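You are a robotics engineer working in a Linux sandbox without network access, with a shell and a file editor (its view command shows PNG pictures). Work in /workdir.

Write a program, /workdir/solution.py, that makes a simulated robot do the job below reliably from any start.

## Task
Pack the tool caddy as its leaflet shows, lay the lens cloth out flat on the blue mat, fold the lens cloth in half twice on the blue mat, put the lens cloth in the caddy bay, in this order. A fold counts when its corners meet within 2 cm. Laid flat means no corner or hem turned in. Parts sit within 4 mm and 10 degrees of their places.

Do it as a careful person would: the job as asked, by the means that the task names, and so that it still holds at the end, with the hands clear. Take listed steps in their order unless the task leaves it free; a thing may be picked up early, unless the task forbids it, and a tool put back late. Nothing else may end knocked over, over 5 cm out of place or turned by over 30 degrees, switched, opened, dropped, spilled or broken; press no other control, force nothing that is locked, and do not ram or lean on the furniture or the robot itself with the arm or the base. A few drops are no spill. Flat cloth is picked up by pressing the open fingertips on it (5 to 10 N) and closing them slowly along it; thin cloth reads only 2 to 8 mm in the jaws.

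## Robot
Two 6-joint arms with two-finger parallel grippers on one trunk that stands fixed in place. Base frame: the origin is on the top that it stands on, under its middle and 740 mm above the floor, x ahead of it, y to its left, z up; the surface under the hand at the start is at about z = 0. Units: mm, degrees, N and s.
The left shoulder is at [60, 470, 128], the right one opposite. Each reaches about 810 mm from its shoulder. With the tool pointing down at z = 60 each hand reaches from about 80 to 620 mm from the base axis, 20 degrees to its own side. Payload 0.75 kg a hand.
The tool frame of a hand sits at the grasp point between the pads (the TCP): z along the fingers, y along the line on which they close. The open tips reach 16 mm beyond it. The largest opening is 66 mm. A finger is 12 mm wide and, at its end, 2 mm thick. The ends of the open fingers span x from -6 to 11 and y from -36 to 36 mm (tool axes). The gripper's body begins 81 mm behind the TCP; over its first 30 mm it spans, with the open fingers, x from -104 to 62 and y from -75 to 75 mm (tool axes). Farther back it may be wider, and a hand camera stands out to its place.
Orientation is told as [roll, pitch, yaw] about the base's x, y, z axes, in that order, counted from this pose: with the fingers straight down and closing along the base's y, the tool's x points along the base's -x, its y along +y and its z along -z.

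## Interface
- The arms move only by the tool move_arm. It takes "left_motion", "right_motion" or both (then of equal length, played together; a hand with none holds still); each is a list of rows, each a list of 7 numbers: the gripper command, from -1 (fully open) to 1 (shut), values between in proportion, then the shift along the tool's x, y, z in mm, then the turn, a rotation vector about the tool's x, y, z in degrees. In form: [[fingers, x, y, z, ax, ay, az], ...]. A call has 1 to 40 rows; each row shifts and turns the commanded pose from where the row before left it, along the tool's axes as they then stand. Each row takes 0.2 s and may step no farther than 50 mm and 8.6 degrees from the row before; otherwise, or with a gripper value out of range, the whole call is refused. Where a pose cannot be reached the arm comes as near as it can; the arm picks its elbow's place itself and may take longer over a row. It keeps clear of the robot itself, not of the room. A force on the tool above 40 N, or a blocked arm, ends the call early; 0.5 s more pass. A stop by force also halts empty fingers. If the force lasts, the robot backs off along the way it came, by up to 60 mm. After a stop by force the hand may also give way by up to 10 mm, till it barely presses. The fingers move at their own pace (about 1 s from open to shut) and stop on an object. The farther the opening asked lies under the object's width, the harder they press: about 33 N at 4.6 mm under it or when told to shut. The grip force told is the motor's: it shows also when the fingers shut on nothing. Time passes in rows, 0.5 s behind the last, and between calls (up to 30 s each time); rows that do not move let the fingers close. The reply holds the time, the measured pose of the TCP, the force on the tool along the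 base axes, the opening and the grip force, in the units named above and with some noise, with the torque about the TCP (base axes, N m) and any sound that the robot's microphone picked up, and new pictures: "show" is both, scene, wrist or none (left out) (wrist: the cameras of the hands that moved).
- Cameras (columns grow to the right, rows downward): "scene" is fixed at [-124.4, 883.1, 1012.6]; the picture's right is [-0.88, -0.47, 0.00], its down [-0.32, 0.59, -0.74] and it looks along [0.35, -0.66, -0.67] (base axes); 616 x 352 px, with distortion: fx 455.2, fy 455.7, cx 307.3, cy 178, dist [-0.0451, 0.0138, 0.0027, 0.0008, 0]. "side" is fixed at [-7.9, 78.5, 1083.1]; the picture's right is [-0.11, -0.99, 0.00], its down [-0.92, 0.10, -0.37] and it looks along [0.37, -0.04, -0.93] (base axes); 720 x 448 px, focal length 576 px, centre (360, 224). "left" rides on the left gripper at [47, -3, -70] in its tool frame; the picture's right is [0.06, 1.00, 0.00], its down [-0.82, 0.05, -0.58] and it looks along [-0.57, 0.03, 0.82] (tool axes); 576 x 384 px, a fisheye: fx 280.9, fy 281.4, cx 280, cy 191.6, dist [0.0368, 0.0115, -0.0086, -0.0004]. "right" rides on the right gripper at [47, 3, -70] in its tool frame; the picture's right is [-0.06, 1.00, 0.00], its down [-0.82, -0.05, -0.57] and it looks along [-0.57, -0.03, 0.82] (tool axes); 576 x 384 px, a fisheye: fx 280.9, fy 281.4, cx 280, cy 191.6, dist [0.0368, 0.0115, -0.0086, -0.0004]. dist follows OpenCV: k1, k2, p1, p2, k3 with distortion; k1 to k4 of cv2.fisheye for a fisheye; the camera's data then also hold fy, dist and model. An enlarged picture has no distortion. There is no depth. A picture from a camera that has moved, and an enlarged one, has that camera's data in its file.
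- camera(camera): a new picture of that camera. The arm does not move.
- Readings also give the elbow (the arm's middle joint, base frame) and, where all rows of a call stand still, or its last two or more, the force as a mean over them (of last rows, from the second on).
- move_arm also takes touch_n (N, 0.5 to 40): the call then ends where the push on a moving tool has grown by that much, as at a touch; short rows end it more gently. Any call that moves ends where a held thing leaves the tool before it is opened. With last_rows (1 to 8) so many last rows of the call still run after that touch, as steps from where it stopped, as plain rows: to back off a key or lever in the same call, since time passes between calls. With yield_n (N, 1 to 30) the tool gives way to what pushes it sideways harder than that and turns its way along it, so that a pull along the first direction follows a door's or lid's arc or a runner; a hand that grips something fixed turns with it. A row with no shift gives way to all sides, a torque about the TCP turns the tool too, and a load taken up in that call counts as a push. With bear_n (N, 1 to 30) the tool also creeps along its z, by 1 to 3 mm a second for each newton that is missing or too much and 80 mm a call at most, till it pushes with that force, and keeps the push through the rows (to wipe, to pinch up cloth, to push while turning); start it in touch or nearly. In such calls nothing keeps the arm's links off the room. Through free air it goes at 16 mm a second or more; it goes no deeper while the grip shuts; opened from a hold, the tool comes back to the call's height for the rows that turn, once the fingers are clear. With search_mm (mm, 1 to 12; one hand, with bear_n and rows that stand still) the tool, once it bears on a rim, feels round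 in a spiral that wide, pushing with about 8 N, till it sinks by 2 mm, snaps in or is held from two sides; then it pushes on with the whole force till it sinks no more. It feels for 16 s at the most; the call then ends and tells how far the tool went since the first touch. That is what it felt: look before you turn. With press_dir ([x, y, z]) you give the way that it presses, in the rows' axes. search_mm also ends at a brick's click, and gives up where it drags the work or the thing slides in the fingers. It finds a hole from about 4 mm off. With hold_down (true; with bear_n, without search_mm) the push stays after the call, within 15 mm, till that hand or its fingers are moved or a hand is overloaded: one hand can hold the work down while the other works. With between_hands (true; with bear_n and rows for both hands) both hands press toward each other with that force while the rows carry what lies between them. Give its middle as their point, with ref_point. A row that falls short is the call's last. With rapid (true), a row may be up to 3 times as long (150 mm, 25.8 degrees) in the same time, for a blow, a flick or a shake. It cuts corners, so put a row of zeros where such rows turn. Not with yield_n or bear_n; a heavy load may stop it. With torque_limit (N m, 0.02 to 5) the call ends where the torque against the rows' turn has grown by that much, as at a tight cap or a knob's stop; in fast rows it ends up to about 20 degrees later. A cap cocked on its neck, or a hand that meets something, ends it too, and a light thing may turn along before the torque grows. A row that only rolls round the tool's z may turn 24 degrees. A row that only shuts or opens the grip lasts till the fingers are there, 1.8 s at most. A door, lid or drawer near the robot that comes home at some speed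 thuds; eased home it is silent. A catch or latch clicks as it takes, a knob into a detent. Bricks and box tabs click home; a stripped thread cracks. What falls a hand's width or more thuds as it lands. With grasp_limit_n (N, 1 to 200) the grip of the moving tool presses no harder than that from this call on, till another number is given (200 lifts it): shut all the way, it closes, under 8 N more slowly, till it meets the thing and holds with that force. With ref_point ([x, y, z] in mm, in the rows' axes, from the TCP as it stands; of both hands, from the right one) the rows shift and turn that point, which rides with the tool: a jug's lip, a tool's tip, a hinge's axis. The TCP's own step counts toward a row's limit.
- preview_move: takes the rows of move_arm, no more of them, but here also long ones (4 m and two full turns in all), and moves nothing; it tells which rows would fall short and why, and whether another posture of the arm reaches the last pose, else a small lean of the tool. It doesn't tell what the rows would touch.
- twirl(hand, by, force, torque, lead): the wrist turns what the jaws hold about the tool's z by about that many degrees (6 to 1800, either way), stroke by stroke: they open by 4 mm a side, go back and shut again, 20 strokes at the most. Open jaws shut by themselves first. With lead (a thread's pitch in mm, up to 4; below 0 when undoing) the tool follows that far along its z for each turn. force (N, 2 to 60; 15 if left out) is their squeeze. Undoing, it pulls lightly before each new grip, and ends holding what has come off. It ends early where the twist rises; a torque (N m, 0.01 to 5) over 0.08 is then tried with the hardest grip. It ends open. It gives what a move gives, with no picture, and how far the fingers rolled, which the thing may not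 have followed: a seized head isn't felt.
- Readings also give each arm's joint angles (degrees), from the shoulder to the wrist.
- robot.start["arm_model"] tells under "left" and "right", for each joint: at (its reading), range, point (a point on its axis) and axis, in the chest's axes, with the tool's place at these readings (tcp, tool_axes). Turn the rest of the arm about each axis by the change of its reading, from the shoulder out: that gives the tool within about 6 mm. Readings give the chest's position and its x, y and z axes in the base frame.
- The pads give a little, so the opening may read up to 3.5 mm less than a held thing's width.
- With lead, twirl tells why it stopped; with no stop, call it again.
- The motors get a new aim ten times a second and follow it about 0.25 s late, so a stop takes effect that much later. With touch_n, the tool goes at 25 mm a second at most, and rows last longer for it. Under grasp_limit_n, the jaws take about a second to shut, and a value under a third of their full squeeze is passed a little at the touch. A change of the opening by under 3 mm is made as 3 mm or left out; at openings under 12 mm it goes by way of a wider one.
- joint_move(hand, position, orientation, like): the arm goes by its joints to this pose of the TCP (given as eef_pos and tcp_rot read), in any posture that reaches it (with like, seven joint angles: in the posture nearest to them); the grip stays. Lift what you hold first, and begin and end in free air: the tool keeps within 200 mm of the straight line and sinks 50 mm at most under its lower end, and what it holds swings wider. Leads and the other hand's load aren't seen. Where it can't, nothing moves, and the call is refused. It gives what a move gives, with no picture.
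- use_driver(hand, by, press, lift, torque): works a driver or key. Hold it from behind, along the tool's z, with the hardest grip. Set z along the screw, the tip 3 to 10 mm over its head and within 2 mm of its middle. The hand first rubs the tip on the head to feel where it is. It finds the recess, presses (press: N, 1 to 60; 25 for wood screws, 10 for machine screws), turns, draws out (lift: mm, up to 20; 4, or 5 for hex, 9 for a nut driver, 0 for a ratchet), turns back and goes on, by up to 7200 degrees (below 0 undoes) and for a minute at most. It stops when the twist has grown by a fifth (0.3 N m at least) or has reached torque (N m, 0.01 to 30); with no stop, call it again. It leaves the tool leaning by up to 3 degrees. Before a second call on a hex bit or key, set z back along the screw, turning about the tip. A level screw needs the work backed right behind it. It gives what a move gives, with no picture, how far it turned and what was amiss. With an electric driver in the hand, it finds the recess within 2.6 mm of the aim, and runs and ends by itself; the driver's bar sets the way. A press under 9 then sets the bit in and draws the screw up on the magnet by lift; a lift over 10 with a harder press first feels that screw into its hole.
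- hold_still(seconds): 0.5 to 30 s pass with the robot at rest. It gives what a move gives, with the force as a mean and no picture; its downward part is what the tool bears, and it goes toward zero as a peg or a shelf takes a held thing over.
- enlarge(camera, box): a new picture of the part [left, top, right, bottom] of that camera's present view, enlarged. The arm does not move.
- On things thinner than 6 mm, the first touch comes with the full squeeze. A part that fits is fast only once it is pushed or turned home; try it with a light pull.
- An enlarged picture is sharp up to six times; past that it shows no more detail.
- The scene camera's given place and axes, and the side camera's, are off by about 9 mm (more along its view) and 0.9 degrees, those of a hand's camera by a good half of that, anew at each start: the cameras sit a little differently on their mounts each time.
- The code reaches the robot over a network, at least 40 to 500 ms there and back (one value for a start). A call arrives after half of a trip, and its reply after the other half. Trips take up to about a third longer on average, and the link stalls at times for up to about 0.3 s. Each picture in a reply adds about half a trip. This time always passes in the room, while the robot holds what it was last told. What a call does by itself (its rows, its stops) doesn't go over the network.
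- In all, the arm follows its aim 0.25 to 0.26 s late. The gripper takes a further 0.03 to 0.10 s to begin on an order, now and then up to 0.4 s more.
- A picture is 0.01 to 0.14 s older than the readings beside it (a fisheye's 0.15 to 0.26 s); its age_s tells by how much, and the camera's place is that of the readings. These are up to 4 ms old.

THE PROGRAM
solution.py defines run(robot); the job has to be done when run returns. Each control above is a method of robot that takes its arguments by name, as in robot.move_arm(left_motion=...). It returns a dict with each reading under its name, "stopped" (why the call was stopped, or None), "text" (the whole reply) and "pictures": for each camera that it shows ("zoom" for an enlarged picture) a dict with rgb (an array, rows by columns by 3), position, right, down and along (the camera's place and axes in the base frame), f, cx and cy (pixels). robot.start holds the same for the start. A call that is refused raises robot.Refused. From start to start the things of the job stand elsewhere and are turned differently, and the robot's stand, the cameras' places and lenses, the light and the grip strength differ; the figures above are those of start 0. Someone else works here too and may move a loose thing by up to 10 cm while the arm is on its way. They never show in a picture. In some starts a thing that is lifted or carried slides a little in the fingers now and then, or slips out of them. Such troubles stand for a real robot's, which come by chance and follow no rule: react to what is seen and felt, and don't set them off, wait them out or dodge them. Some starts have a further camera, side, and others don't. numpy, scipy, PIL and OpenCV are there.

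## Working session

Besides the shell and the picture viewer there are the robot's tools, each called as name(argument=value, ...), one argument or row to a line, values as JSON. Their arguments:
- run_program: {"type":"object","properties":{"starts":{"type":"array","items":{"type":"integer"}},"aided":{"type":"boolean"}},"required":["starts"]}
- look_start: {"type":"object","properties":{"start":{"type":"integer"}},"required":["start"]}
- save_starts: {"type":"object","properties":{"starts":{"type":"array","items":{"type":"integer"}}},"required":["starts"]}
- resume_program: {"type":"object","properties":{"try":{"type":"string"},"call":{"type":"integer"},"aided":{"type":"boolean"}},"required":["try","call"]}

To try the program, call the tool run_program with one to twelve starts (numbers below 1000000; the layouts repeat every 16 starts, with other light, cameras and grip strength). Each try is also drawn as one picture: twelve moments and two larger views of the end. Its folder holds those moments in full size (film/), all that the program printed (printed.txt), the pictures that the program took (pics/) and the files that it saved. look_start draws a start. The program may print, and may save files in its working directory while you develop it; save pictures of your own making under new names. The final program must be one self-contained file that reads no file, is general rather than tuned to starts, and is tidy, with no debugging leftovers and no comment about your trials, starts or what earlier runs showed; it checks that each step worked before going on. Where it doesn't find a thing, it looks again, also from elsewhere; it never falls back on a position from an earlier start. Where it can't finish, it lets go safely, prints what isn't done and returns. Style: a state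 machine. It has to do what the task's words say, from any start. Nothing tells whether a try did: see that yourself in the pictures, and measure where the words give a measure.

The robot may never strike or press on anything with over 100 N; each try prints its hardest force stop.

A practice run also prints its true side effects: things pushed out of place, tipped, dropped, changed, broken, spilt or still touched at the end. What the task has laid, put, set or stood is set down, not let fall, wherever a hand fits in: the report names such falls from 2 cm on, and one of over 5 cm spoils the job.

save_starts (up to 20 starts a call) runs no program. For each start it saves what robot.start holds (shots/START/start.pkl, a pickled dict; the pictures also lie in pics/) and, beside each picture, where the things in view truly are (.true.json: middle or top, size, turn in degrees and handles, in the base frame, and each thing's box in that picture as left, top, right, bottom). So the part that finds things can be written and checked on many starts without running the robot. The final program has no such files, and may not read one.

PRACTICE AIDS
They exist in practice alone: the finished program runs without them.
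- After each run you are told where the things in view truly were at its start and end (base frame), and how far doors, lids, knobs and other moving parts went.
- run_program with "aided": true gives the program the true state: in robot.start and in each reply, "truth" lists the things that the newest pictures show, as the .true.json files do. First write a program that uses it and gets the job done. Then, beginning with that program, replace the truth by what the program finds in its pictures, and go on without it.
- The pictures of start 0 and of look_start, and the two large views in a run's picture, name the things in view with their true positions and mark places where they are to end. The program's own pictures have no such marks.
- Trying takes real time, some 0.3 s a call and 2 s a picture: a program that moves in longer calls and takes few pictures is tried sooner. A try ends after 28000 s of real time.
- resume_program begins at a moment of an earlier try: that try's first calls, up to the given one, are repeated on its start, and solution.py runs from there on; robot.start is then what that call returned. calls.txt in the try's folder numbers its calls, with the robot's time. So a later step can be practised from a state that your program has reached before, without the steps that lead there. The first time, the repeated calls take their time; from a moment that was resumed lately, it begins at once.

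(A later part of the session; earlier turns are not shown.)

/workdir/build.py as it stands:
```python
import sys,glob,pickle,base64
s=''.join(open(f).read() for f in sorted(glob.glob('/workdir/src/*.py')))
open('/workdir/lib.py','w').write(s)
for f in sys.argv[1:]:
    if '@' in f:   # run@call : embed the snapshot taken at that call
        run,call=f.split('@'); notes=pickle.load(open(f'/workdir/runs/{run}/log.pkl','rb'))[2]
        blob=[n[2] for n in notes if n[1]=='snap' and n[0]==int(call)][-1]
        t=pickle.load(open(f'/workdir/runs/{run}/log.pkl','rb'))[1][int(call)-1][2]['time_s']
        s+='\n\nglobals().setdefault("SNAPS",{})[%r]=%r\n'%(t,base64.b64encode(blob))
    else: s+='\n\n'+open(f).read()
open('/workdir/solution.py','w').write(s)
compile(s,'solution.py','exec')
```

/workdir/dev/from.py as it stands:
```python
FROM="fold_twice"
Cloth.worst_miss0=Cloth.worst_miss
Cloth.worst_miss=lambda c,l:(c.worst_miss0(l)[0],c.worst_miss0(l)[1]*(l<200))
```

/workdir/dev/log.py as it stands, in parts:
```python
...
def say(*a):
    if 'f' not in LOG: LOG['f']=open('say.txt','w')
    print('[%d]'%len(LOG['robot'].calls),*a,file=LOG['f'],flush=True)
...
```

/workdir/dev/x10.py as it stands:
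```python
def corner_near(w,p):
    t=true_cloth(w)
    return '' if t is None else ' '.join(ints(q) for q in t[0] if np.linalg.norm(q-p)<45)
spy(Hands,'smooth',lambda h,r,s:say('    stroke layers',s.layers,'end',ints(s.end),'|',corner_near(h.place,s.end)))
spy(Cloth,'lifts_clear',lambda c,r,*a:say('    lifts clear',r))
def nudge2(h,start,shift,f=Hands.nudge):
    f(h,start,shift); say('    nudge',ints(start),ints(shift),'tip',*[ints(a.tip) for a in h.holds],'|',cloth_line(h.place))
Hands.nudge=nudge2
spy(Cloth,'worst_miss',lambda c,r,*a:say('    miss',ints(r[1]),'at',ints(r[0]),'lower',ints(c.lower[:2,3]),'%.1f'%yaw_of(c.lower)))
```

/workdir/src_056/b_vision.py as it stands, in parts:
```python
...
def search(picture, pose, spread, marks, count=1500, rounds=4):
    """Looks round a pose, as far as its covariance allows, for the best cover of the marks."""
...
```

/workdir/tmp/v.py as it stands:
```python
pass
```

```bash
cd /workdir && cat src/i_hands.py && cat tmp/f2d.py | head -60
```

```text
# ---------------------------------------------------------------- handling the cloth

HOVER = 45.0


def along(angle):
    """Level unit vector of a heading."""
    return about_z(angle)[:, 0]


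def at_height(point, height):
    return np.array([point[0], point[1], height], float)


@dataclass
class Station:
    """A place for the middle of the fingertips, and the height of their lowest corner."""

    point: np.ndarray
    way: float                  # heading of the line on which the fingers close
    roll: float = 0.0           # of the fingers toward that heading
    opening: float = 0.0
    firm: bool = False          # the hand may not tilt any further to get there
    most_lean: float = 90.0
    lean_cost: float = 1.0

    def raised(self, height):
        return replace(self, point=self.point + height * UP)


def joined(*parts):
    """Tracks made of the given pieces, one after the other."""
    return {arm: [station for part in parts for station in part[arm]] for arm in parts[0]}


def first(tracks, count=1):
    return {arm: track[:count] for arm, track in tracks.items()}


def ending_together(tracks):
    """Tracks of which the shorter waits at its first station."""
    count = max(map(len, tracks.values()))
    return {arm: (track[:1] * count + track)[-count:] for arm, track in tracks.items()}


@dataclass
class Hold:
    """How a hand holds the cloth: to which side of the closing line its camera looks, and its lean that way."""

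    arm: Arm
    side: int
    lean: float

    def pose(self, station):
        yaw = station.way + 90 * self.side
        outward = unit(((station.point - self.arm.shoulder) @ about_z(yaw))[:2])
        lean = np.clip(self.lean, -station.most_lean, station.most_lean)
        for extra in range(0, 1 if station.firm else 41, 2):
            pose = fingers_at(station.point, yaw, lean + 0.6 * extra * outward[0],
                              extra * outward[1] - self.side * station.roll, station.opening)
            if self.arm.at_ease(pose):
                break
        return pose


@dataclass
class Pinch:
    """The inner finger presses on the cloth and stays; the outer one sweeps the cloth up against it."""

    anchor: np.ndarray          # under the inner finger, at the height of the outer one
    way: float                  # heading from the outer finger to the inner one
    width: float
    depth: float                # of the anchor from the cloth's edge
    aside: float = 0.0          # how far to the left of a corner it lies, if it is near one
    stack: float = 0.0          # how much higher the inner finger lies
    draw: float = 0.0           # how far the inner finger first draws the upper layer back from the edge

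    @classmethod
    def at_edge(cls, point, way, depth, aside, stack, draw=0.0):
        """The pinch that begins with the outer finger beside the cloth, so that it gathers all layers."""
        return cls(point + about_z(way) @ (depth, aside, 0), way, depth + 9 + 3 * (not aside and not draw), depth, aside, stack, draw)

    @classmethod
    def on_top(cls, outline, near, way, reach=60):
        """The pinch nearest to a point at which both fingertips come down on the cloth; None if there is none."""
        middles, half = near + level(grid(span(reach, 2), span(reach, 2)), 0), 16 * along(way)
        middles = middles[np.minimum(outline.depth(middles - half), outline.depth(middles + half)) > 9]
        if not len(middles):
            return None
        return cls(middles[np.linalg.norm(middles - near, axis=1).argmin()] + half, way, 32.0, 41.0)

    @property
    def middle(self):
        return self.anchor - along(self.way) * self.width / 2

    @property
    def held(self):
        """How much cloth lies between the fingertips and the hem."""
        return self.depth + 0.7 * self.draw

    def margins(self, outline):
        """The depth and the place aside that this pinch has on an outline."""
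        inward, left = along(self.way), along(self.way + 90)
        depth = (self.anchor - outline.edge(self.anchor, -inward)) @ inward
        if not self.aside:
            return np.array([depth, 0.0])
        middle = self.anchor - inward * min(self.width, depth) / 2 * (not self.draw)
        return np.array([depth, (middle - outline.edge(middle, -np.sign(self.aside) * left)) @ left])

    def fitted(self, outline, deeper=0.0):
        """The same pinch, set at its depth and its place aside on an outline."""
        pinch = replace(self, anchor=self.anchor + np.sign(self.aside) * 8 * along(self.way + 90),
                        width=self.width + deeper, depth=self.depth + deeper)
        for _ in range(3):
            shift = (pinch.depth, pinch.aside) - pinch.margins(outline)
            pinch = replace(pinch, anchor=pinch.anchor + about_z(self.way)[:, :2] @ shift)
        return pinch if np.linalg.norm(pinch.anchor - self.anchor) < 20 else self

    def station(self, share=0.0, lift=0.0):
        """The fingers when they have closed by a share of the way."""
        width = self.width * (1 - share)
        slope = self.stack / max(width, 12.0)
        middle = self.anchor - along(self.way) * width / 2 * np.sqrt(1 - slope ** 2)
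        return Station(middle + lift * UP, self.way, np.degrees(np.arcsin(slope)), width, firm=lift < HOVER,
                       lean_cost=8 if self.draw else 1)

    def shifted(self, inward):
        return replace(self, anchor=self.anchor + inward * along(self.way))

    def on_mat(self, mat):
        """The pinch, shortened so that the outer finger does not begin beside the mat and catch on its edge."""
        outer = apply(inverse(mat), self.anchor - self.width * along(self.way))
        beyond = max(0.0, np.abs(outer[:2]).max() + 4 - MAT_HALF) * bool(self.stack)
        deeper = max(0.0, beyond - 8)
        return replace(self.shifted(deeper), width=self.width - beyond + deeper, depth=self.depth + deeper)

    def opened(self, by):
        """The pinch when the inner finger has drawn the upper layer that far back."""
        return replace(self.shifted(by), width=self.width + by)

    @property
    def drawing(self):
        """The stations from the first touch until the upper layer is drawn back."""
        return [replace(self.opened(min(by, self.draw)), stack=1.0).station() for by in np.arange(0, self.draw + 8, 4.0) if self.draw]

    @property
    def sweeping(self):
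        """The stations from there until the fingers are shut.

        Where the outer finger bears the whole push, the hand trails, and its command leads by as much.
        """
        leading = self.opened(self.draw).shifted(6.0 * bool(self.draw))
        return [leading.station(share) for share in [*np.linspace(0, 1, int(leading.width / 4.5) + 1), 1, 1]]

    @property
    def lifted(self):
        """The shut fingers just off the table."""
        return self.shifted(self.draw if self.stack else -self.width / 2).station(1.0, 16)

    @property
    def stations(self):
        return [self.station(), self.opened(self.draw).station(1.0), self.station(lift=HOVER)]


@dataclass
class Stroke:
    """One fingertip holds the upper layer down; the other slides away from it and smooths that layer."""

    end: np.ndarray             # where the cloth's edge is to lie, at the height of what it lies on
    way: float
    layers: int

    def station(self, width, lift=0.0):
        slope = 0.3 * LAYER * self.layers / max(width, 20.0)
        middle = self.end + along(self.way) * (10 - WIDEST + width / 2) + (0.55 * LAYER * self.layers + lift) * UP
        return Station(middle, self.way, np.degrees(np.arcsin(slope)), width, firm=True)

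    @property
    def stations(self):
        return [self.station(12, HOVER), self.station(12), self.station(WIDEST), self.station(WIDEST, HOVER)]


def arm_gap(first, second):
    """Least distance between two arms, each given as (arm, tool pose, opening)."""
    forearms = []
    for arm, pose, _ in (first, second):
        joints = arm.calibration.joints(arm.side, pose)
        way = (about_z(joints[0]) @ about_y(joints[1] + joints[2]))[:, 2]
        forearms.append(pose[:3, 3] - HAND_LENGTH * pose[:3, 2] - np.linspace(0, FOREARM, 11)[:, None] * way)
    solids = [hand_solids(pose, opening) for _, pose, opening in (first, second)]
    return min(clearance(hand_points(*first[1:]), solids[1]), clearance(forearms[0], solids[1]) - 32,
               clearance(forearms[1], solids[0]) - 32,
               np.linalg.norm(forearms[0][:, None] - forearms[1], axis=2).min() - 64)


class Hands:
    """Plans and plays what one hand, or both together, do with the cloth.

    A track is a list of stations; the tracks of both hands are equally long.
    """

    def __init__(self, place, large, small):
        self.place, self.large, self.small = place, large, small
        self.holds = {}

    def _options(self, arm, track, sides):
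        """The holds with which an arm reaches all of a track, with their cost and poses."""
        for side, lean in itertools.product(sides, span(40, 4)):
            hold, poses = Hold(arm, side, lean), []
            for station in track:
                poses.append(hold.pose(station))
                if not arm.at_ease(poses[-1]):
                    break
            else:
                twists = [arm.twist(pose) for pose in poses]
                if np.abs(twists).max() < 163 and np.abs(np.diff(twists)).max() < 100:
                    tilt = max(180 - tilt_of(pose) for pose in poses)
                    yield track[0].lean_cost * lean ** 2 + tilt ** 2 / 2 + abs(twists[0]), hold, poses

    def _room(self, arm, track, poses):
        return min(min(hand_gap(pose, station.opening, self.large, self.small) + 6, arm.foot_gap(pose, station.opening),
                       apply(pose, HAND_POINTS)[:, 2].min() - 4) for station, pose in zip(track, poses))

    def plan(self, *choices, sides=None):
        """Chooses the easiest holds for any of some sets of tracks, and tells for which; None if there are none."""
        plans = [(sum(option[0] for option in options), number, options) for number, tracks in enumerate(choices)
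                 for options in itertools.product(*(self._options(arm, track, (sides[arm],) if sides else (1, -1))
                                                    for arm, track in tracks.items()))]
        plans.sort(key=lambda plan: plan[0])
        room = {}
        for margin in (18, 12, 7):
            for _, number, options in plans:
                tracks = choices[number]
                for _, hold, poses in options:
                    if id(hold) not in room:
                        room[id(hold)] = self._room(hold.arm, tracks[hold.arm], poses)
                if min(room[id(hold)] for _, hold, _ in options) < margin:
                    continue
                moments = zip(*([(hold.arm, pose, station.opening) for station, pose in zip(tracks[hold.arm], poses)]
                                for _, hold, poses in options))
                if len(options) == 1 or all(arm_gap(*moment) > margin for moment in moments):
                    self.holds = {hold.arm: hold for _, hold, _ in options}
                    return number
        return None

    def lead(self, tracks, pace=18.0, shifts=None, **options):
        """Leads the hands along their tracks; where they press on something, shifted, and one row to a station."""
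        paths = {arm: [arm.pose] for arm in tracks}
        grips = {arm: [arm.grip] for arm in tracks}
        for stations in zip(*tracks.values()):
            goals = {arm: (moved(self.holds[arm].pose(station), shifts[arm] if shifts else 0),
                           1 - 2 * station.opening / WIDEST) for arm, station in zip(tracks, stations)}
            count = 1 if shifts else max(max(len(arm.line(paths[arm][-1], pose, pace)), int(abs(grip - grips[arm][-1]) / 0.4))
                                         for arm, (pose, grip) in goals.items())
            for arm, (pose, grip) in goals.items():
                paths[arm] += arm.line(paths[arm][-1], pose, pace, count=count)
                grips[arm] += np.linspace(grips[arm][-1], grip, count + 1)[1:].tolist()
        return self.place.follow({arm: path[1:] for arm, path in paths.items()}, free=not shifts,
                                 grips={arm: values[1:] for arm, values in grips.items()}, **options)

    def reach(self, stations):
        """Brings the hands to stations above the cloth, and gives the picture of each."""
        for arm, station in stations.items():
            pose = self.holds[arm].pose(station)
            arm.set_opening(station.opening)
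            if np.linalg.norm(step_between(arm.pose, pose)) > 100:
                back = unit((arm.shoulder - station.point) * (1, 1, 0)) * 50 * (len(stations) > 1)
                self.place.travel(arm, arm.eased(moved(pose, back + 50 * UP)))
        self.lead({arm: [station] for arm, station in stations.items()}, 25, look=True)
        return {arm: self.place.look(arm) for arm in stations}

    def choose(self, track):
        """The nearest hand that can follow a track alone, with the other one out of its way; None if neither can."""
        place = self.place
        for arm in sorted((place.left, place.right), key=lambda arm: np.linalg.norm(arm.tip - track[0].point)):
            if self.plan({arm: track}) is not None:
                place.make_room(arm, track[0].point)
                return arm
        return None

    def slide(self, arm, track):
        """Presses the fingertips on the cloth, and draws it along with them."""
        self.reach({arm: track[0].raised(HOVER)})
        self.lead({arm: [track[0].raised(2)]}, 10)
        path = arm.through([self.holds[arm].pose(station) for station in track[1:]], 10)
        self.place.follow({arm: [arm.pose] * 6 + path}, free=False, look=True, bear_n=4, press_dir=(-arm.pose[2, :3]).tolist())
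        arm.lose_aim()
        self.place.move(arm, raised(arm.pose, HOVER), pace=10, free=False)

    def nudge(self, start, shift):
        """Draws a point of the upper layer along with shut fingers."""
        for firm, shoulder in itertools.product((True, False), (self.place.left.shoulder, self.place.right.shoulder)):
            track = [Station(point, heading(start - shoulder) + 90, firm=firm) for point in (start, start + shift)]
            arm = self.choose(track)
            if arm:
                return self.slide(arm, track)

    def press(self, tracks, force):
        """Presses the fingertips on the cloth. Gives the shift with which each hand's command keeps that up."""
        self.lead({arm: [station.raised(6)] for arm, (station,) in tracks.items()}, 10)
        self.lead(tracks, shifts={arm: -(1 + 3 / arm.stiffness) * UP for arm in tracks})
        shifts = {arm: (arm.pose - self.holds[arm].pose(station))[:3, 3]
                  - np.clip(4.0, force / arm.stiffness, 12 / arm.stiffness) * UP for arm, (station,) in tracks.items()}
        self.lead(tracks, shifts=shifts)
        return shifts

    def pinch(self, pinches):
        """Gathers the cloth between the fingers and lifts it a little."""
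        tracks = {arm: pinch.drawing + pinch.sweeping for arm, pinch in pinches.items()}
        shifts = self.press(first(tracks), 9.0)
        if any(pinch.stack for pinch in pinches.values()):
            self.lead(ending_together(tracks), shifts=shifts)
            # A layer that slides under the inner finger wedges the jaws: that finger has to bear more of the push.
            again = {arm: pinch.sweeping[::-1] + replace(pinch, stack=pinch.stack - 0.7).sweeping
                     for arm, pinch in pinches.items() if arm.opening > 7.3}
            if again:
                self.lead(ending_together(again), shifts=shifts)
        else:
            self.place.grip(list(pinches), 0, rows=7)
        self.lead({arm: [pinch.lifted] for arm, pinch in pinches.items()}, 8, look=True)

    def wipe(self, tracks, force):
        """Presses the fingertips on the cloth, leads them along their tracks there, and lifts them."""
        self.lead(tracks, shifts=self.press(first(tracks), force))
        self.lead({arm: [track[-1].raised(HOVER)] for arm, track in tracks.items()}, 9, look=True)

    def draw_apart(self, stations, by):
        """Presses both hands on the cloth, and leads them apart until their tips have gone that far."""
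        tracks = {arm: [station] for arm, station in stations.items()}
        middle = np.mean([station.point for station in stations.values()], 0)
        self.reach({arm: station.raised(HOVER) for arm, station in stations.items()})
        shifts = self.press(tracks, 6.0)
        wanted = apart(*(arm.tip for arm in stations)) + by
        for _ in range(4):
            missing = wanted - apart(*(arm.tip for arm in stations))
            if missing > 1:
                shifts = {arm: shifts[arm] + unit(station.point - middle) * missing / 2 for arm, station in stations.items()}
                self.lead(tracks, shifts=shifts)
        self.withdraw()

    def smooth(self, stroke):
        """Plays a stroke, if a hand can get there."""
        arm = self.choose(stroke.stations)
        if arm:
            self.reach({arm: stroke.station(12).raised(HOVER)})
            self.wipe({arm: [stroke.station(width) for width in np.linspace(12, WIDEST, 13)]}, 6.0)

    @property
    def holding(self):
        """The hands that have cloth between their shut fingers."""
        return [arm for arm in self.holds if arm.grip > 0.9 and 0.9 < arm.opening < 12]

    def withdraw(self):
        """Lifts the hands and takes them apart."""
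        paths = {}
        for arm in self.holds:
            up = arm.eased(raised(arm.pose, max(10.0, 120 - arm.pose[2, 3])))
            back = arm.eased(moved(up, unit((arm.shoulder - up[:3, 3]) * (1, 1, 0)) * 50 + 20 * UP))
            paths[arm] = arm.line(arm.pose, up, 0, count=4) + arm.line(up, back, 0, count=2)
        self.place.follow(paths)
import sys,glob,re,numpy as np
def C(line):
    m=re.search(r'(-?\d+,-?\d+,-?\d+ ){4}open',line)
    return m and np.array([list(map(int,p.split(','))) for p in m[0].split()[:4]],float)
for pre in sys.argv[1:]:
  for d in sorted(glob.glob('runs/'+pre+'*')):
    L=[l for l in open(d+'/say.txt') if 'why' not in l]
    i=[i for i,l in enumerate(L) if '>> fold_twice' in l][-1]; f=[j for j,l in enumerate(L) if '>> fold_once' in l][-1]
    c=C([l for l in L[:f] if 'overview' in l][-1]); k=np.argsort(c[:,0]); n,f=k[:2],k[2:]; o=[n[c[n,1].argmax()],f[c[f,1].argmax()],f[c[f,1].argmin()],n[c[n,1].argmin()]]
    S=L[i:]; S=S[:next(j for j,l in enumerate(S) if '>> stow' in l)]
    two=[l for l in S if re.search(r'lead l .* r ',l) and C(l) is not None]
    land,rel=two[-2],two[-1]; e=C([l for l in S if 'overview' in l][0])[o]; b=C([l for l in L[:i] if 'overview' in l][-1])[o]
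    tip=np.array(list(map(int,re.search(r'lead l (\S+)',land)[1].split(','))))
    op=re.search(r'o(\d+\.\d)',land)[1]; a,r=C(land)[o],C(rel)[o]
    R=lambda c,ks:' '.join('%3d,%3d,%2d'%(b[0,0]-c[k,0],c[k,1]-b[0,1],c[k,2]) for k in ks)
    print(d[-2:],'o'+op,'tip %3d,%3d'%(b[0,0]-tip[0],tip[1]-b[0,1]),'| land',R(a,(2,1)),'| rel',R(r,(2,1)),'| end',R(e,(2,1)),'| c0 c3 %d,%d %d,%d'%(b[0,0]-e[0,0],e[0,1]-b[0,1],b[3,0]-e[3,0],e[3,1]-b[3,1]),re.search(r'aside (\d+)',''.join(S))[1])
```

```bash
cd /workdir && diff src_055/j_cloth.py src_056/j_cloth.py | head -120; diff src_055/i_hands.py src_056/i_hands.py | head -40; cat tmp/opt.py; python3 tmp/opt.py 055; python3 tmp/opt.py 056
```

```text
5c5
< class Cloth:
---
> class Cloth(Stage):
10,13d9
<     CATCH = 28, 50, 10
<     TRAIL = 15.0
<     RISE = (22, 40), (46, 80), (78, 110)
<     CARRY = (-100, 112), (-64, 72)
16c12,19
<     FIRST_OVERSHOOT, SECOND_OVERSHOOT = 7.5, 6.0     # how far beyond the free hem a hem is laid: it springs back
---
>     FIRST_OVERSHOOT, SECOND_OVERSHOOT = 7.5, 9.0     # how far beyond the free hem a hem is laid: it springs back
>     # How the hands lift two layers, and how they bring in a hem that makes so many: (ahead, height, roll of the fingers).
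>     RAISING = ((22, 40, -5.5), (46, 80, -11), (78, 110, -15))
>     ARRIVING = {1: ((-90, 85, 3), (-58, 64, 3), (-20, 28, 3)),
>                 2: ((-100, 78, 6), (-70, 50, 6), (-34, 18, 6)),
>                 4: ((-100, 112, -15), (-64, 72, -15), (-34, 22, -4.5))}
>     # How far from the hems and from the crease the two layers are pinched; the best comes first.
>     INSETS = ((50, 14), (50, 9), (43, 9), (36, 9), (26, 14), (20, 10), (18, 22))
19,20c22,23
<         self.place, self.packing = place, packing
<         self.left, self.right = place.left, place.right
---
>         super().__init__(place)
>         self.packing, self.left, self.right = packing, place.left, place.right
25,30d27
<         self.tries = Counter()
< 
<     def attempt(self, what, most, complaint):
<         self.tries[what] += 1
<         if self.tries[what] > most:
<             raise Failed(complaint)
203,205c200,204
<             self.pinches = {self.left: left, self.right: Pinch.on_top(outline, near + share * (far - near), hem - 90 + skew)}
<             if self.pinches[self.right] and hands.plan(joined(self.pinching, self.rising(hem)), sides=self.facing) is not None:
<                 break
---
>             right = Pinch.on_top(outline, near + share * (far - near), hem - 90 + skew)
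>             self.pinches = {self.left: left, self.right: right}
>             if right and apart(left.middle, right.middle) > 145:
>                 if hands.plan(joined(self.pinching, self.rising(hem)), sides=self.facing) is not None:
>                     break
253a253,254
>         if self.lacking < 25 and self.tries["square up"] < 2 and self.diagonals()[1] > 9:
>             return self.square_up
258a260,275
>     def diagonals(self):
>         """The ends of the laid cloth's shorter diagonal, the left one first, and by how much it is the shorter."""
>         corners = [self.outline.corner(yaw_of(self.shape[0]) + turned, 1).point for turned in (0, 90, 180, 270)]
>         short, long = sorted((corners[0::2], corners[1::2]), key=lambda ends: apart(*ends))
>         return sorted(short, key=lambda end: -end[1]), apart(*long) - apart(*short)
> 
>     def square_up(self):
>         """Draws the blunt corners of a sheared cloth apart, so that the folds can meet."""
>         self.tries["square up"] += 1
>         ends, difference = self.diagonals()
>         inside = [at_height(end + 28 * unit(other - end), MAT_TOP + LAYER / 2) for end, other in (ends, ends[::-1])]
>         stations = {arm: Station(point, heading(point - arm.shoulder) + 90) for arm, point in zip((self.left, self.right), inside)}
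>         if self.hands.plan({arm: [station.raised(HOVER), station] for arm, station in stations.items()}) is not None:
>             self.hands.draw_apart(stations, 0.6 * difference + 2)
>         return self.inspect
> 
298c315
<         self.tries["smooth"] = 0
---
>         self.tries["smooth"] = self.tries["square up"] = 0
318,323c335
<         carry = ((-100, 78), (-70, 50), (-34, low + 7)) if layers > 1 else ((-90, 85), (-58, 64), (-20, low + 19))
<         if layers > 2:
<             carry = self.CARRY + carry[2:]
<         rolls = -self.TRAIL * np.array([1, 1, 0.3]) if layers > 2 else [roll] * 3
<         steps = [(ahead, z, slant, 0) for (ahead, z), slant in zip(carry, rolls)]
<         steps += [(0, low, roll, 0), (11, low, 20, 22), (16, low + 5, 20, 28), (16, HOVER, 10, 28)]
---
>         steps = [*self.ARRIVING[layers], (0, low, roll), (11, low, 20, 22), (16, low + 5, 20, 28), (16, HOVER, 10, 28)]
414,417c426,428
<         goal = hem @ upright(self.SECOND_OVERSHOOT, -np.clip(narrower + 7, 2, 14))
<         depth, aside, draw = self.CATCH
<         for (aside, inset), stack in itertools.product(((aside, 14), (aside, 9), (aside - 7, 9), (aside - 14, 9), (26, 14), (20, 10), (18, 22)), (1.5, 0.3)):
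<             self.pinches = {self.left: Pinch.at_edge(corners[self.left], way, depth, aside, 2.4, draw),
---
>         goal = hem @ upright(self.SECOND_OVERSHOOT, -np.clip(narrower + 2, -3, 9))
>         for (aside, inset), stack in itertools.product(self.INSETS, (1.5, 0.3)):
>             self.pinches = {self.left: Pinch.at_edge(corners[self.left], way, 28, aside, 2.4, draw=10),
419,420c430
<             rising = {arm: [Station(at_height(pinch.anchor + ahead * along(way), z), way, -self.TRAIL * z / 110)
<                             for ahead, z in self.RISE]
---
>             rising = {arm: [Station(at_height(pinch.anchor + ahead * along(way), z), way, roll) for ahead, z, roll in self.RAISING]
185d184
< 
328a328,341
> 
>     def draw_apart(self, stations, by):
>         """Presses both hands on the cloth, and leads them apart until their tips have gone that far."""
>         tracks = {arm: [station] for arm, station in stations.items()}
>         middle = np.mean([station.point for station in stations.values()], 0)
>         self.reach({arm: station.raised(HOVER) for arm, station in stations.items()})
>         shifts = self.press(tracks, 6.0)
>         wanted = apart(*(arm.tip for arm in stations)) + by
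>         for _ in range(4):
>             missing = wanted - apart(*(arm.tip for arm in stations))
>             if missing > 1:
>                 shifts = {arm: shifts[arm] + unit(station.point - middle) * missing / 2 for arm, station in stations.items()}
>                 self.lead(tracks, shifts=shifts)
>         self.withdraw()
import subprocess,re,numpy as np,itertools,sys
T=subprocess.run(['python3','res.py',*sys.argv[1:]],capture_output=True,text=True).stdout
F,E=[],[]
for l in T.splitlines():
    m=re.findall(r'(?:F2|end) z\d+ (\S+) (\S+) (\S+) ',l)
    if len(m)>=2 and 'X' not in l:
        F.append([[0,0]]+[list(map(int,p.split(',')))[:2] for p in m[-2]]); E.append([[0,0]]+[list(map(int,p.split(',')))[:2] for p in m[-1]])
F,E=np.array(F,float),np.array(E,float); print(len(F),'F2',F.mean(0).round(1).tolist(),F.std(0).round(1).tolist()); print('end',E.mean(0).round(1).tolist(),E.std(0).round(1).tolist())
rng=np.random.default_rng(0)
def sp(c): return np.linalg.norm(c[...,:,None,:]-c[...,None,:,:],axis=-1).max((-1,-2))
N=rng.normal(0,3,(400,1,1,2))
for dx in (-2,0,2,4,6,8):
    row=[]
    for dy in (-9,-6,-3,0,3):
        s=np.array([0,0,1,1])[:,None]*(np.array([dx,dy])+N)
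        row.append('%.2f/%.2f'%((sp(F+s)<=20).mean(),(sp(E+s)<=20).mean()))
    print(dx,*row)
11 F2 [[0.0, 0.0], [2.8, -2.5], [0.9, 7.5], [-7.4, 3.8]] [[0.0, 0.0], [7.4, 7.0], [6.9, 4.4], [6.9, 10.7]]
end [[0.0, 0.0], [-0.5, -3.6], [-2.0, 5.7], [-10.4, 4.5]] [[0.0, 0.0], [7.2, 8.7], [6.8, 5.8], [10.1, 13.1]]
-2 0.63/0.53 0.66/0.51 0.63/0.48 0.54/0.42 0.42/0.31
0 0.67/0.56 0.71/0.56 0.68/0.53 0.58/0.46 0.47/0.33
2 0.69/0.58 0.72/0.58 0.69/0.56 0.60/0.48 0.49/0.34
4 0.69/0.58 0.72/0.59 0.68/0.57 0.59/0.48 0.49/0.35
6 0.66/0.57 0.68/0.58 0.64/0.55 0.56/0.47 0.47/0.33
8 0.63/0.56 0.63/0.57 0.59/0.53 0.52/0.44 0.45/0.31
12 F2 [[0.0, 0.0], [4.2, -4.3], [8.5, 1.3], [-2.2, -3.3]] [[0.0, 0.0], [5.8, 4.3], [6.4, 4.9], [11.5, 9.0]]
end [[0.0, 0.0], [4.0, -7.0], [10.1, -3.1], [-5.4, -1.0]] [[0.0, 0.0], [6.4, 5.2], [8.1, 7.9], [16.2, 13.5]]
-2 0.43/0.27 0.50/0.31 0.54/0.33 0.57/0.34 0.57/0.35
0 0.45/0.27 0.51/0.31 0.55/0.33 0.58/0.33 0.57/0.32
2 0.46/0.27 0.52/0.30 0.56/0.32 0.58/0.32 0.57/0.30
4 0.46/0.24 0.52/0.28 0.56/0.30 0.58/0.30 0.55/0.28
6 0.45/0.21 0.49/0.24 0.53/0.27 0.54/0.26 0.50/0.24
8 0.40/0.16 0.44/0.19 0.47/0.21 0.47/0.22 0.42/0.18
```

```bash
cd /workdir && python3 tmp/f2d.py 055 056; python3 tmp/st.py 055 056
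```

```text
29 o3.5 tip -25,-51 | land -49, -8,31 -54,-15,19 | rel  -2, 11,16   0,  3,20 | end  -3, 10,16  -6,  9,15 | c0 c3 0,-2 4,2 50
30 o2.5 tip -30,-49 | land -31, -9,27 -47,-25,23 | rel -11, -4,20 -26,-26,37 | end   0, -2,20  -7,-10,21 | c0 c3 1,-4 12,-6 50
31 o3.1 tip -24,-49 | land -37, -6,29 -44,-14,18 | rel  -3, -1,20  -9, -9,24 | end   0,  0,14  -8, -6,18 | c0 c3 0,-5 -1,-4 50
32 o2.8 tip -26,-43 | land -40,-10,14 -40,  6,18 | rel   2,-10,29  -3,  4,25 | end  12, -4,16  -2, 10,13 | c0 c3 -1,-7 3,-5 50
33 o2.2 tip -20,-40 | land -14, 10,29 -37,  7,26 | rel   2, 12, 7   7, 11,18 | end   1, 11, 8   3, 12,17 | c0 c3 2,-1 5,-1 50
34 o2.8 tip -32,-48 | land -28,  0,36 -50,-18,16 | rel -12,  5,13 -21,-18,24 | end -11,  6,10 -15,-11,17 | c0 c3 0,-2 -2,0 50
35 o2.1 tip -31,-44 | land -20, -8,37 -34,-11,35 | rel  -1,  1,19 -12, -6,18 | end   0,  3,13 -15, -4,15 | c0 c3 0,-2 9,0 50
36 o2.8 tip -20,-33 | land -42, -1,19 -33,  6,23 | rel  12, 16,17 -10,  8,29 | end  11, 16,17   0, 14,13 | c0 c3 0,-1 0,0 50
37 o2.5 tip -31,-41 | land -48,-12,17 -34,-23,13 | rel  27, -3,20  -5,-28,28 | end  29,  1,19  11,-24,21 | c0 c3 0,0 6,11 50
38 o2.5 tip -15,-38 | land -24, -1,41 -30,  8,25 | rel  10,  6,12   1, 12,17 | end  11,  6,12   2, 14,13 | c0 c3 2,-3 -1,-5 50
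39 o1.6 tip -32,-46 | land -32, -6,44 -38,-16,39 | rel  -4,  2,16 -17, -7,13 | end  -5, -1,15 -21, -4,13 | c0 c3 0,-5 22,-9 50
40 o3.1 tip -26,-48 | land -18,  0,36 -40,-24,19 | rel  -2,  2, 3 -14,-21,23 | end  -2,  1, 3  -8,-19,21 | c0 c3 0,-5 8,-11 50
41 o1.9 tip -32,-42 | land -40, -7,39 -38, -5,36 | rel  -2,  5,13 -14,  2,16 | end  -3,  6,12 -16,  1,13 | c0 c3 -1,-2 8,-4 50
42 o2.6 tip -19,-56 | land -34,-14,34 -44,-21,19 | rel   5, -2,15   7, -7,21 | end   7,  0,10   9, -2,13 | c0 c3 1,-3 -2,-6 50
43 o2.1 tip -24,-51 | land -18, -9,39 -39,-28, 9 | rel   8, -6,14  -7,-30,30 | end   8, -6,14   2,-20,25 | c0 c3 1,-2 0,-5 50
44 o1.9 tip -21,-50 | land -20, -7,40 -32, -4,30 | rel  24, -4,10  23, -4,17 | end  23, -2,10  21,  0,11 | c0 c3 -2,-3 6,-6 50
45 o3.8 tip -27,-51 | land -38,-11,30 -40,-23,15 | rel  13, -7,18  -9,-20,29 | end  12, -7,18   0,-13,20 | c0 c3 0,-2 2,-4 50
46 o2.5 tip -22,-53 | land  -5, -5,35 -43,-16,14 | rel   9,  0,10   6,-14,28 | end   8, -1, 7   7, -9,16 | c0 c3 0,-2 11,-4 50
47 o1.8 tip -27,-49 | land -25, -6,40 -30,-18,31 | rel   7, -3,12  -8,-11,16 | end   8, -3,12  -9, -8,15 | c0 c3 3,-5 14,-14 50
48 o1.8 tip -22,-52 | land -22,-13,38 -30,-24,27 | rel   0, -9, 9  -9,-27,20 | end  -1, -9, 8 -12,-20,20 | c0 c3 1,-1 17,0 50
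49 o2.4 tip -26,-44 | land -48,-11,32 -43,-13,29 | rel   3,  4,18  -9,  1,16 | end   5,  6,13 -11,  3,15 | c0 c3 1,-1 7,-7 50
50 o2.3 tip -24,-52 | land -34, -8,35 -40,-18,19 | rel   7,  0,17   4,-10,24 | end   8,  1,15   6, -4,17 | c0 c3 0,-4 9,-2 50
51 o2.0 tip -17,-52 | land -21,-17,48 -37,-17,28 | rel  17, -9,15 -12,-14,27 | end  17, -9,14 -15,-13,26 | c0 c3 2,-8 0,-3 50
52 o2.8 tip -20,-48 | land -33, -2,29 -41,-11,16 | rel   8,  0,23  -4,-11,29 | end  10,  2,18  -1, -5,20 | c0 c3 2,-6 6,-6 50
55 29 o4.1 4.1 len 130 F2  -4,-10  -3, 12  -6, 11 | pinch c0   0   2, -1  10,  2   9,  4 | drag  -1, -1  -3, -9  -1,-10 | rel   0,  0   0,  0   0,  0
55 30 o1.6 1.6 len 124 F2   2, -6  -1,  2  -8, -6 | pinch c0   0   2, -1   3, -1   5, -1 | drag  -2, -3  -3, -4  -3,  3 | rel   0,  0   0,  0   0, -1
55 31 o2.8 2.9 len 125 F2   2, -4   0,  5  -8, -1 | pinch c0   0  -1,  1   1,  1   0,  3 | drag  -5, -1  -8,  1  -9,  5 | rel   0,  0   0,  0  -1,  1
55 32 o2.4 2.4 len 124 F2   1,  4  13,  3  -1, 17 | pinch c0  -1   2,  0   4,  1   5,  2 | drag  -3, -2  -3, -3   1, -3 | rel   0,  0   0,  0   0,  0
55 33 o2.0 1.8 len 124 F2  14,  3  -1, 12   1, 13 | pinch c0   2  -1,  3   6, -3   6,  0 | drag  -7,  2  -5,  1  -9,  4 | rel   0,  1   1,  1   0,  0
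55 34 o2.9 2.9 len 122 F2 -12, -2 -11,  8 -15, -9 | pinch c0   0   2,  0   4,  1   4,  0 | drag  -2, -2   0, -4   2, -5 | rel   0, -1   1, -1  -2,  0
55 35 o2.1 2.1 len 125 F2  -3,  0   0,  5 -15, -2 | pinch c0   0   1,  0   3,  0   4,  3 | drag  -9,  1 -17,  4 -19,  2 | rel   0,  0   0,  0   0,  1
55 36 o2.8 2.8 len 126 F2   3, 12  11, 17   0, 15 | pinch c0   0  -2,  0  -9,  0  -8,  0 | drag  -1, -1  -4,  0  -1,  3 | rel   0,  0   0,  0   0,  0
55 37 o3.2 3.3 len 133 F2  -9,  5  29,  1  11,-24 | pinch c0   0   3,  1   2,  0   6,  2 | drag   0,  0   1,  0  -2, -1 | rel  -1,  0   0,  0  -1,  0
55 38 o3.0 2.5 len 121 F2   4, -2   9,  9   0, 17 | pinch c0   0  -1,  2  -2,  2  -1,  3 | drag  -8, -1 -13,  0 -10,  2 | rel   0,  0   0,  0  -1,  0
55 39 o1.6 1.6 len 132 F2  11, -9  -5,  4 -21,  1 | pinch c0   0   2, -2   4, -1   6, -2 | drag  -2, -5  -1, -5  -9,  0 | rel   0,  0   0,  0   0,  1
55 40 o3.4 3.4 len 122 F2  13,-14  -2,  6  -8,-14 | pinch c0   0   1,  0   0, -1   2, -4 | drag  -4, -1  -1, -2  -3, -3 | rel   0,  0   0,  0   0,  0
56 41 o1.8 1.9 len 124 F2  -1,  4  -2,  8 -15,  3 | pinch c0  -1   0, -1   1, -1  -1,  2 | drag   4, -3   7,  0   1,  9 | rel   0,  0   0,  0   0,  0
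56 42 o2.6 2.6 len 128 F2   1, -9   6,  3   8,  1 | pinch c0   0   2,  0   5,  1   3,  2 | drag  -7,  1  -4,  0  -7,  3 | rel   0,  0   0,  0   0,  0
56 43 o3.8 3.8 len 125 F2  -6,-11   7, -4   1,-18 | pinch c0   0   2, -1   2, -1   1, -1 | drag  -7, -2  -5, -8 -10, -5 | rel   0,  0   0,  0   0,  0
56 44 o1.5 1.5 len 129 F2   8, -7  25,  1  23,  3 | pinch c0   1   1, -1   2,  1   3,  3 | drag  -1, -2   1, -9  -1, -5 | rel   0,  1  -1,  1  -1,  1
56 45 o2.4 2.4 len 127 F2   3, -6  12, -5   0,-11 | pinch c0   3   1, -1   1,  0   1,  0 | drag   5, -1   7, -9  12, -8 | rel  -1,  0   0,  0   0,  0
56 46 o2.0 1.8 len 125 F2   6, -9   8,  1   7, -7 | pinch c0   2   4, -1   5,  1   6, -1 | drag  -7,  1  -7,  0 -10, -4 | rel   0,  0   0,  0   1,  0
56 47 o2.0 2.0 len 129 F2   9, -8   5,  2 -12, -3 | pinch c0   0   1, -1  -2, -1   1,  0 | drag   2, -7  -1, -8  -7,  1 | rel   0,  0   0,  0   0,  0
56 48 o1.6 1.6 len 135 F2  17, -3  -2, -8 -13,-19 | pinch c0   0   0, -2   4, -3   5,  0 | drag  -5, -7  -3, -5 -18,  8 | rel   1,  0   0,  0   0,  0
56 49 o1.9 1.9 len 131 F2   1,  2   4,  7 -12,  4 | pinch c0   0   2, -1   3,  0  -5,  5 | drag   3, -3   5, -7   8, -3 | rel  -1,  0   0,  1   0,  0
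56 50 o2.6 2.6 len 129 F2   1, -1   8,  5   6,  0 | pinch c0  -1   0, -1   1, -1   1,  2 | drag   0, -3   1, -4  -2, -2 | rel   0,  0   0, -1   0,  0
56 51 o1.7 1.7 len 125 F2  -2, -1  15, -1 -17, -5 | pinch c0   1   5,  1   7, -2   7, 10 | drag  -1, -1  -1,  1 -26, 21 | rel   0,  0   0,  0   0,  0
56 52 o1.8 1.8 len 127 F2   9,  1   8,  8  -3,  1 | pinch c0  -1   3, -1   3, -1   4, -1 | drag  -5, -2  -4, -2  -4,  1 | rel   1,  1   1,  0   1,  0
```

```bash
cd /workdir && cat > tmp/c3.py <<'E'
import sys,glob,re,numpy as np
def C(line):
    m=re.search(r'(-?\d+,-?\d+,-?\d+ ){4}open',line)
    return m and np.array([list(map(int,p.split(','))) for p in m[0].split()[:4]],float)
for pre in sys.argv[1:]:
  for d in sorted(glob.glob('runs/'+pre+'*')):
    L=[l for l in open(d+'/say.txt') if 'why' not in l]
    i=[i for i,l in enumerate(L) if '>> fold_twice' in l][-1]; f=[j for j,l in enumerate(L) if '>> fold_once' in l][-1]
    c=C([l for l in L[:f] if 'overview' in l][-1]); k=np.argsort(c[:,0]); n,f=k[:2],k[2:]; o=[n[c[n,1].argmax()],f[c[f,1].argmax()],f[c[f,1].argmin()],n[c[n,1].argmin()]]
    S=L[i:]; S=S[:next(j for j,l in enumerate(S) if '>> stow' in l)]
    b=C([l for l in L[:i] if 'overview' in l][-1])[o]
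    out=[];last=None
    for l in S:
        c=C(l)
        if c is not None:
            c=c[o]; s='%d,%d,%d'%(b[3,0]-c[3,0],c[3,1]-b[3,1],c[3,2])
            out.append(s)
    print(d[-2:],'F1 %d,%d'%(b[0,0]-b[3,0],b[3,1]-b[0,1]),' '.join(out))
E
python3 tmp/c3.py 055 056; grep -v why runs/056_start148/say.txt | sed -n '/>> fold_twice/,/>> stow/p' | cut -c1-220
```

```text
29 F1 -8,-14 0,0,18 -2,-4,17 -2,-4,17 2,-6,16 5,1,5 5,1,5 4,2,5 4,2,5
30 F1 -9,-4 0,0,11 -1,-5,11 -1,-5,11 11,-8,15 12,-7,8 12,-7,8 12,-6,6 12,-6,6
31 F1 3,-5 0,0,14 -3,-6,15 -2,-6,14 -1,-5,14 -1,-3,11 -1,-3,11 -1,-3,10 -1,-4,10
32 F1 -3,2 0,0,15 -5,-11,15 -4,-11,15 3,-6,10 3,-5,6 3,-5,6 3,-5,4 3,-5,4
33 F1 11,3 0,0,11 -3,-1,12 -2,-1,11 4,-1,13 5,0,6 5,0,6 5,-1,5 5,-1,5
34 F1 -10,-4 0,0,14 -3,-6,14 -3,-6,14 -2,-2,13 -2,0,9 -2,0,9 -2,0,7 -2,0,7
35 F1 -12,-2 0,0,18 -2,-5,17 -2,-5,17 3,-5,21 8,-2,16 8,-2,16 9,0,11 9,0,11
36 F1 3,11 0,0,9 -4,-1,10 -4,-1,10 0,0,3 0,0,3 0,0,3 0,0,3 0,0,3
37 F1 -15,-6 0,0,19 0,0,19 0,0,19 3,6,18 5,9,13 5,9,13 6,11,12 6,11,12
38 F1 7,0 0,0,3 -4,-5,4 -4,-5,4 -1,-4,5 -2,-4,3 -2,-4,3 -2,-5,3 -1,-5,3
39 F1 -11,-5 0,0,18 -3,-6,18 -3,-6,18 20,-11,18 22,-9,11 22,-9,11 22,-9,11 22,-9,11
40 F1 5,-8 0,0,15 -2,-7,15 -2,-7,15 7,-13,14 8,-11,11 8,-11,11 8,-11,10 8,-11,10
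41 F1 -10,6 0,0,17 -5,-7,17 -5,-7,17 6,-6,18 8,-5,10 8,-5,10 8,-4,10 8,-4,10
42 F1 4,-6 0,0,8 -4,-6,6 -4,-6,6 -2,-6,6 -2,-6,5 -2,-6,5 -2,-6,4 -2,-6,4
43 F1 -5,-8 0,0,13 -4,-4,12 -3,-4,12 -2,-5,14 0,-5,12 0,-5,12 0,-5,12 0,-5,12
44 F1 0,-4 0,0,4 -4,-4,5 -4,-4,5 6,-6,5 6,-6,3 6,-6,3 6,-6,3 6,-6,3
45 F1 1,-4 0,0,8 -4,-2,7 -4,-2,7 2,-3,8 2,-4,6 2,-4,6 2,-4,6 2,-4,6
46 F1 -5,-7 0,0,20 -1,-5,19 -1,-5,19 5,-8,21 11,-4,13 11,-4,13 11,-3,11 11,-4,11
47 F1 -2,1 0,0,8 -7,-4,4 -7,-4,4 14,-14,4 14,-14,3 14,-14,3 14,-14,3 14,-14,3
48 F1 1,-4 0,0,13 -3,-2,13 -3,-2,14 17,-1,10 17,0,10 17,0,10 17,0,10 17,0,10
49 F1 -5,8 0,0,9 -1,-4,11 -1,-4,11 5,-7,13 7,-6,6 7,-6,6 7,-7,6 7,-7,6
50 F1 -8,-3 0,0,16 -4,-6,17 -4,-6,17 7,-7,16 8,-2,5 8,-2,5 8,-2,4 9,-2,4
51 F1 0,-6 0,0,21 -2,-10,20 -2,-10,20 -3,-6,19 -1,-3,14 -1,-3,14 0,-3,13 0,-3,13
52 F1 5,1 0,0,14 -6,-8,18 -6,-8,18 6,-9,13 6,-8,11 6,-8,11 6,-6,9 6,-6,9
[344] >> fold_twice
[344]   plan 0 [('l', -1, -28), ('r', 1, -20)]
[348]     lead l 455,74,48 o36.5 F-2,1,-2 r 462,18,50 o36.9 F-4,-4,-1 | 227,129,3 464,112,3 462,122,11 226,125,13 open 0.52 top 17
[348]     fitted [ 0.5 -0.5] G28 aside 50
[348]     fitted [-2.  -1.5] G28 aside -14
[351]     press l F-6,5,8 off [ 3.4 -4.7  1.4] tilt [0.4 0.5] r F-8,-10,9 off [3.  2.6 0.5] tilt [-0.6  1. ]
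[352]     swept l o1.8 r o2.8
[353]     lead l 425,73,19 o1.8 F3,-3,0 r 440,19,17 o2.2 F5,7,0 | 227,128,3 434,100,28 426,112,40 229,123,13 open 0.45 top 40
[353]     pinch l at 437,73,2 G28 o1.8 r at 442,17,2 G28 o2.2
[354]     lead l 414,76,38 o1.8 F1,-2,-1 r 421,19,39 o2.2 F5,6,1 | 227,128,3 419,103,50 406,114,57 229,123,14 open 0.43 top 57
[354]     lifts clear True
[356]     lead l 249,77,18 o1.8 F-1,-2,-1 r 242,21,18 o2.3 F1,2,-1 | 226,128,3 257,105,27 249,116,38 209,124,10 open 0.27 top 38
[357]     lead l 236,78,48 o28.2 F1,0,-1 r 227,22,50 o27.7 F0,0,-1 | 226,128,3 236,102,20 227,120,9 209,125,10 open 0.28 top 27
[358]   plan 0 [('l', 1, 0)]
[361]     lead l 264,78,54 o12.2 F0,-1,0 | 226,128,3 236,102,20 227,120,9 209,125,10 open 0.28 top 27
[364]     press l F-2,3,8 off [ 1.1 -0.2 -1.3] tilt [-0.2 -0.4]
[366]     lead l 236,77,53 o65.5 F-2,3,-1 | 226,128,3 239,109,20 228,120,8 209,125,10 open 0.28 top 27
[366]     stroke layers 4 end 216,78,2 | 239,109,20 228,120,8
[367] << fold_twice  t=1234 cpu=1.9
[367] >> check_second_fold
[368]   overview area 0.292 in view 1.00 | true 226,128,3 239,109,20 228,120,8 209,125,10 open 0.28 top 27
[368]     miss -20,0,0 at 250,111,0 lower 225,69 178.7
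[368] << check_second_fold shape 275,62 -0.4 [135.  129.4] t=1239 cpu=0.2
[368] >> stow
```

```bash
cd /workdir; cat exp.sh; ls dev; ls runs | tail -40 | tr '\n' ' '
```

```text
#!/bin/bash
# exp.sh "python lines" RUN@CALL
printf '%b\n' "$1" > tmp/v.py; python3 build.py dev/log.py dev/why.py dev/full.py dev/x10.py dev/from.py tmp/v.py "${@:2}"
cal1.py
cl1.py
cl10.py
cl2.py
cl3.py
cl4.py
cl5.py
cl6.py
cl7.py
cl8.py
cl9.py
cloth.py
e4b.py
e5.py
e6.py
e7.py
e8.py
exp.py
from.py
full.py
layouts.py
log.py
p1.py
packlog.py
plan.py
probe.py
var.py
why.py
x1.py
x10.py
x11.py
x2.py
x3.py
x4.py
x5.py
x6.py
x7.py
x8.py
x9.py
050_start46 051_start46 052_start46 053_start46 054_start117 054_start118 054_start119 054_start120 054_start121 054_start122 054_start123 054_start124 054_start125 054_start126 054_start127 054_start128 055_start129 055_start130 055_start131 055_start132 055_start133 055_start134 055_start135 055_start136 055_start137 055_start138 055_start139 055_start140 056_start141 056_start142 056_start143 056_start144 056_start145 056_start146 056_start147 056_start148 056_start149 056_start150 056_start151 056_start152 
```

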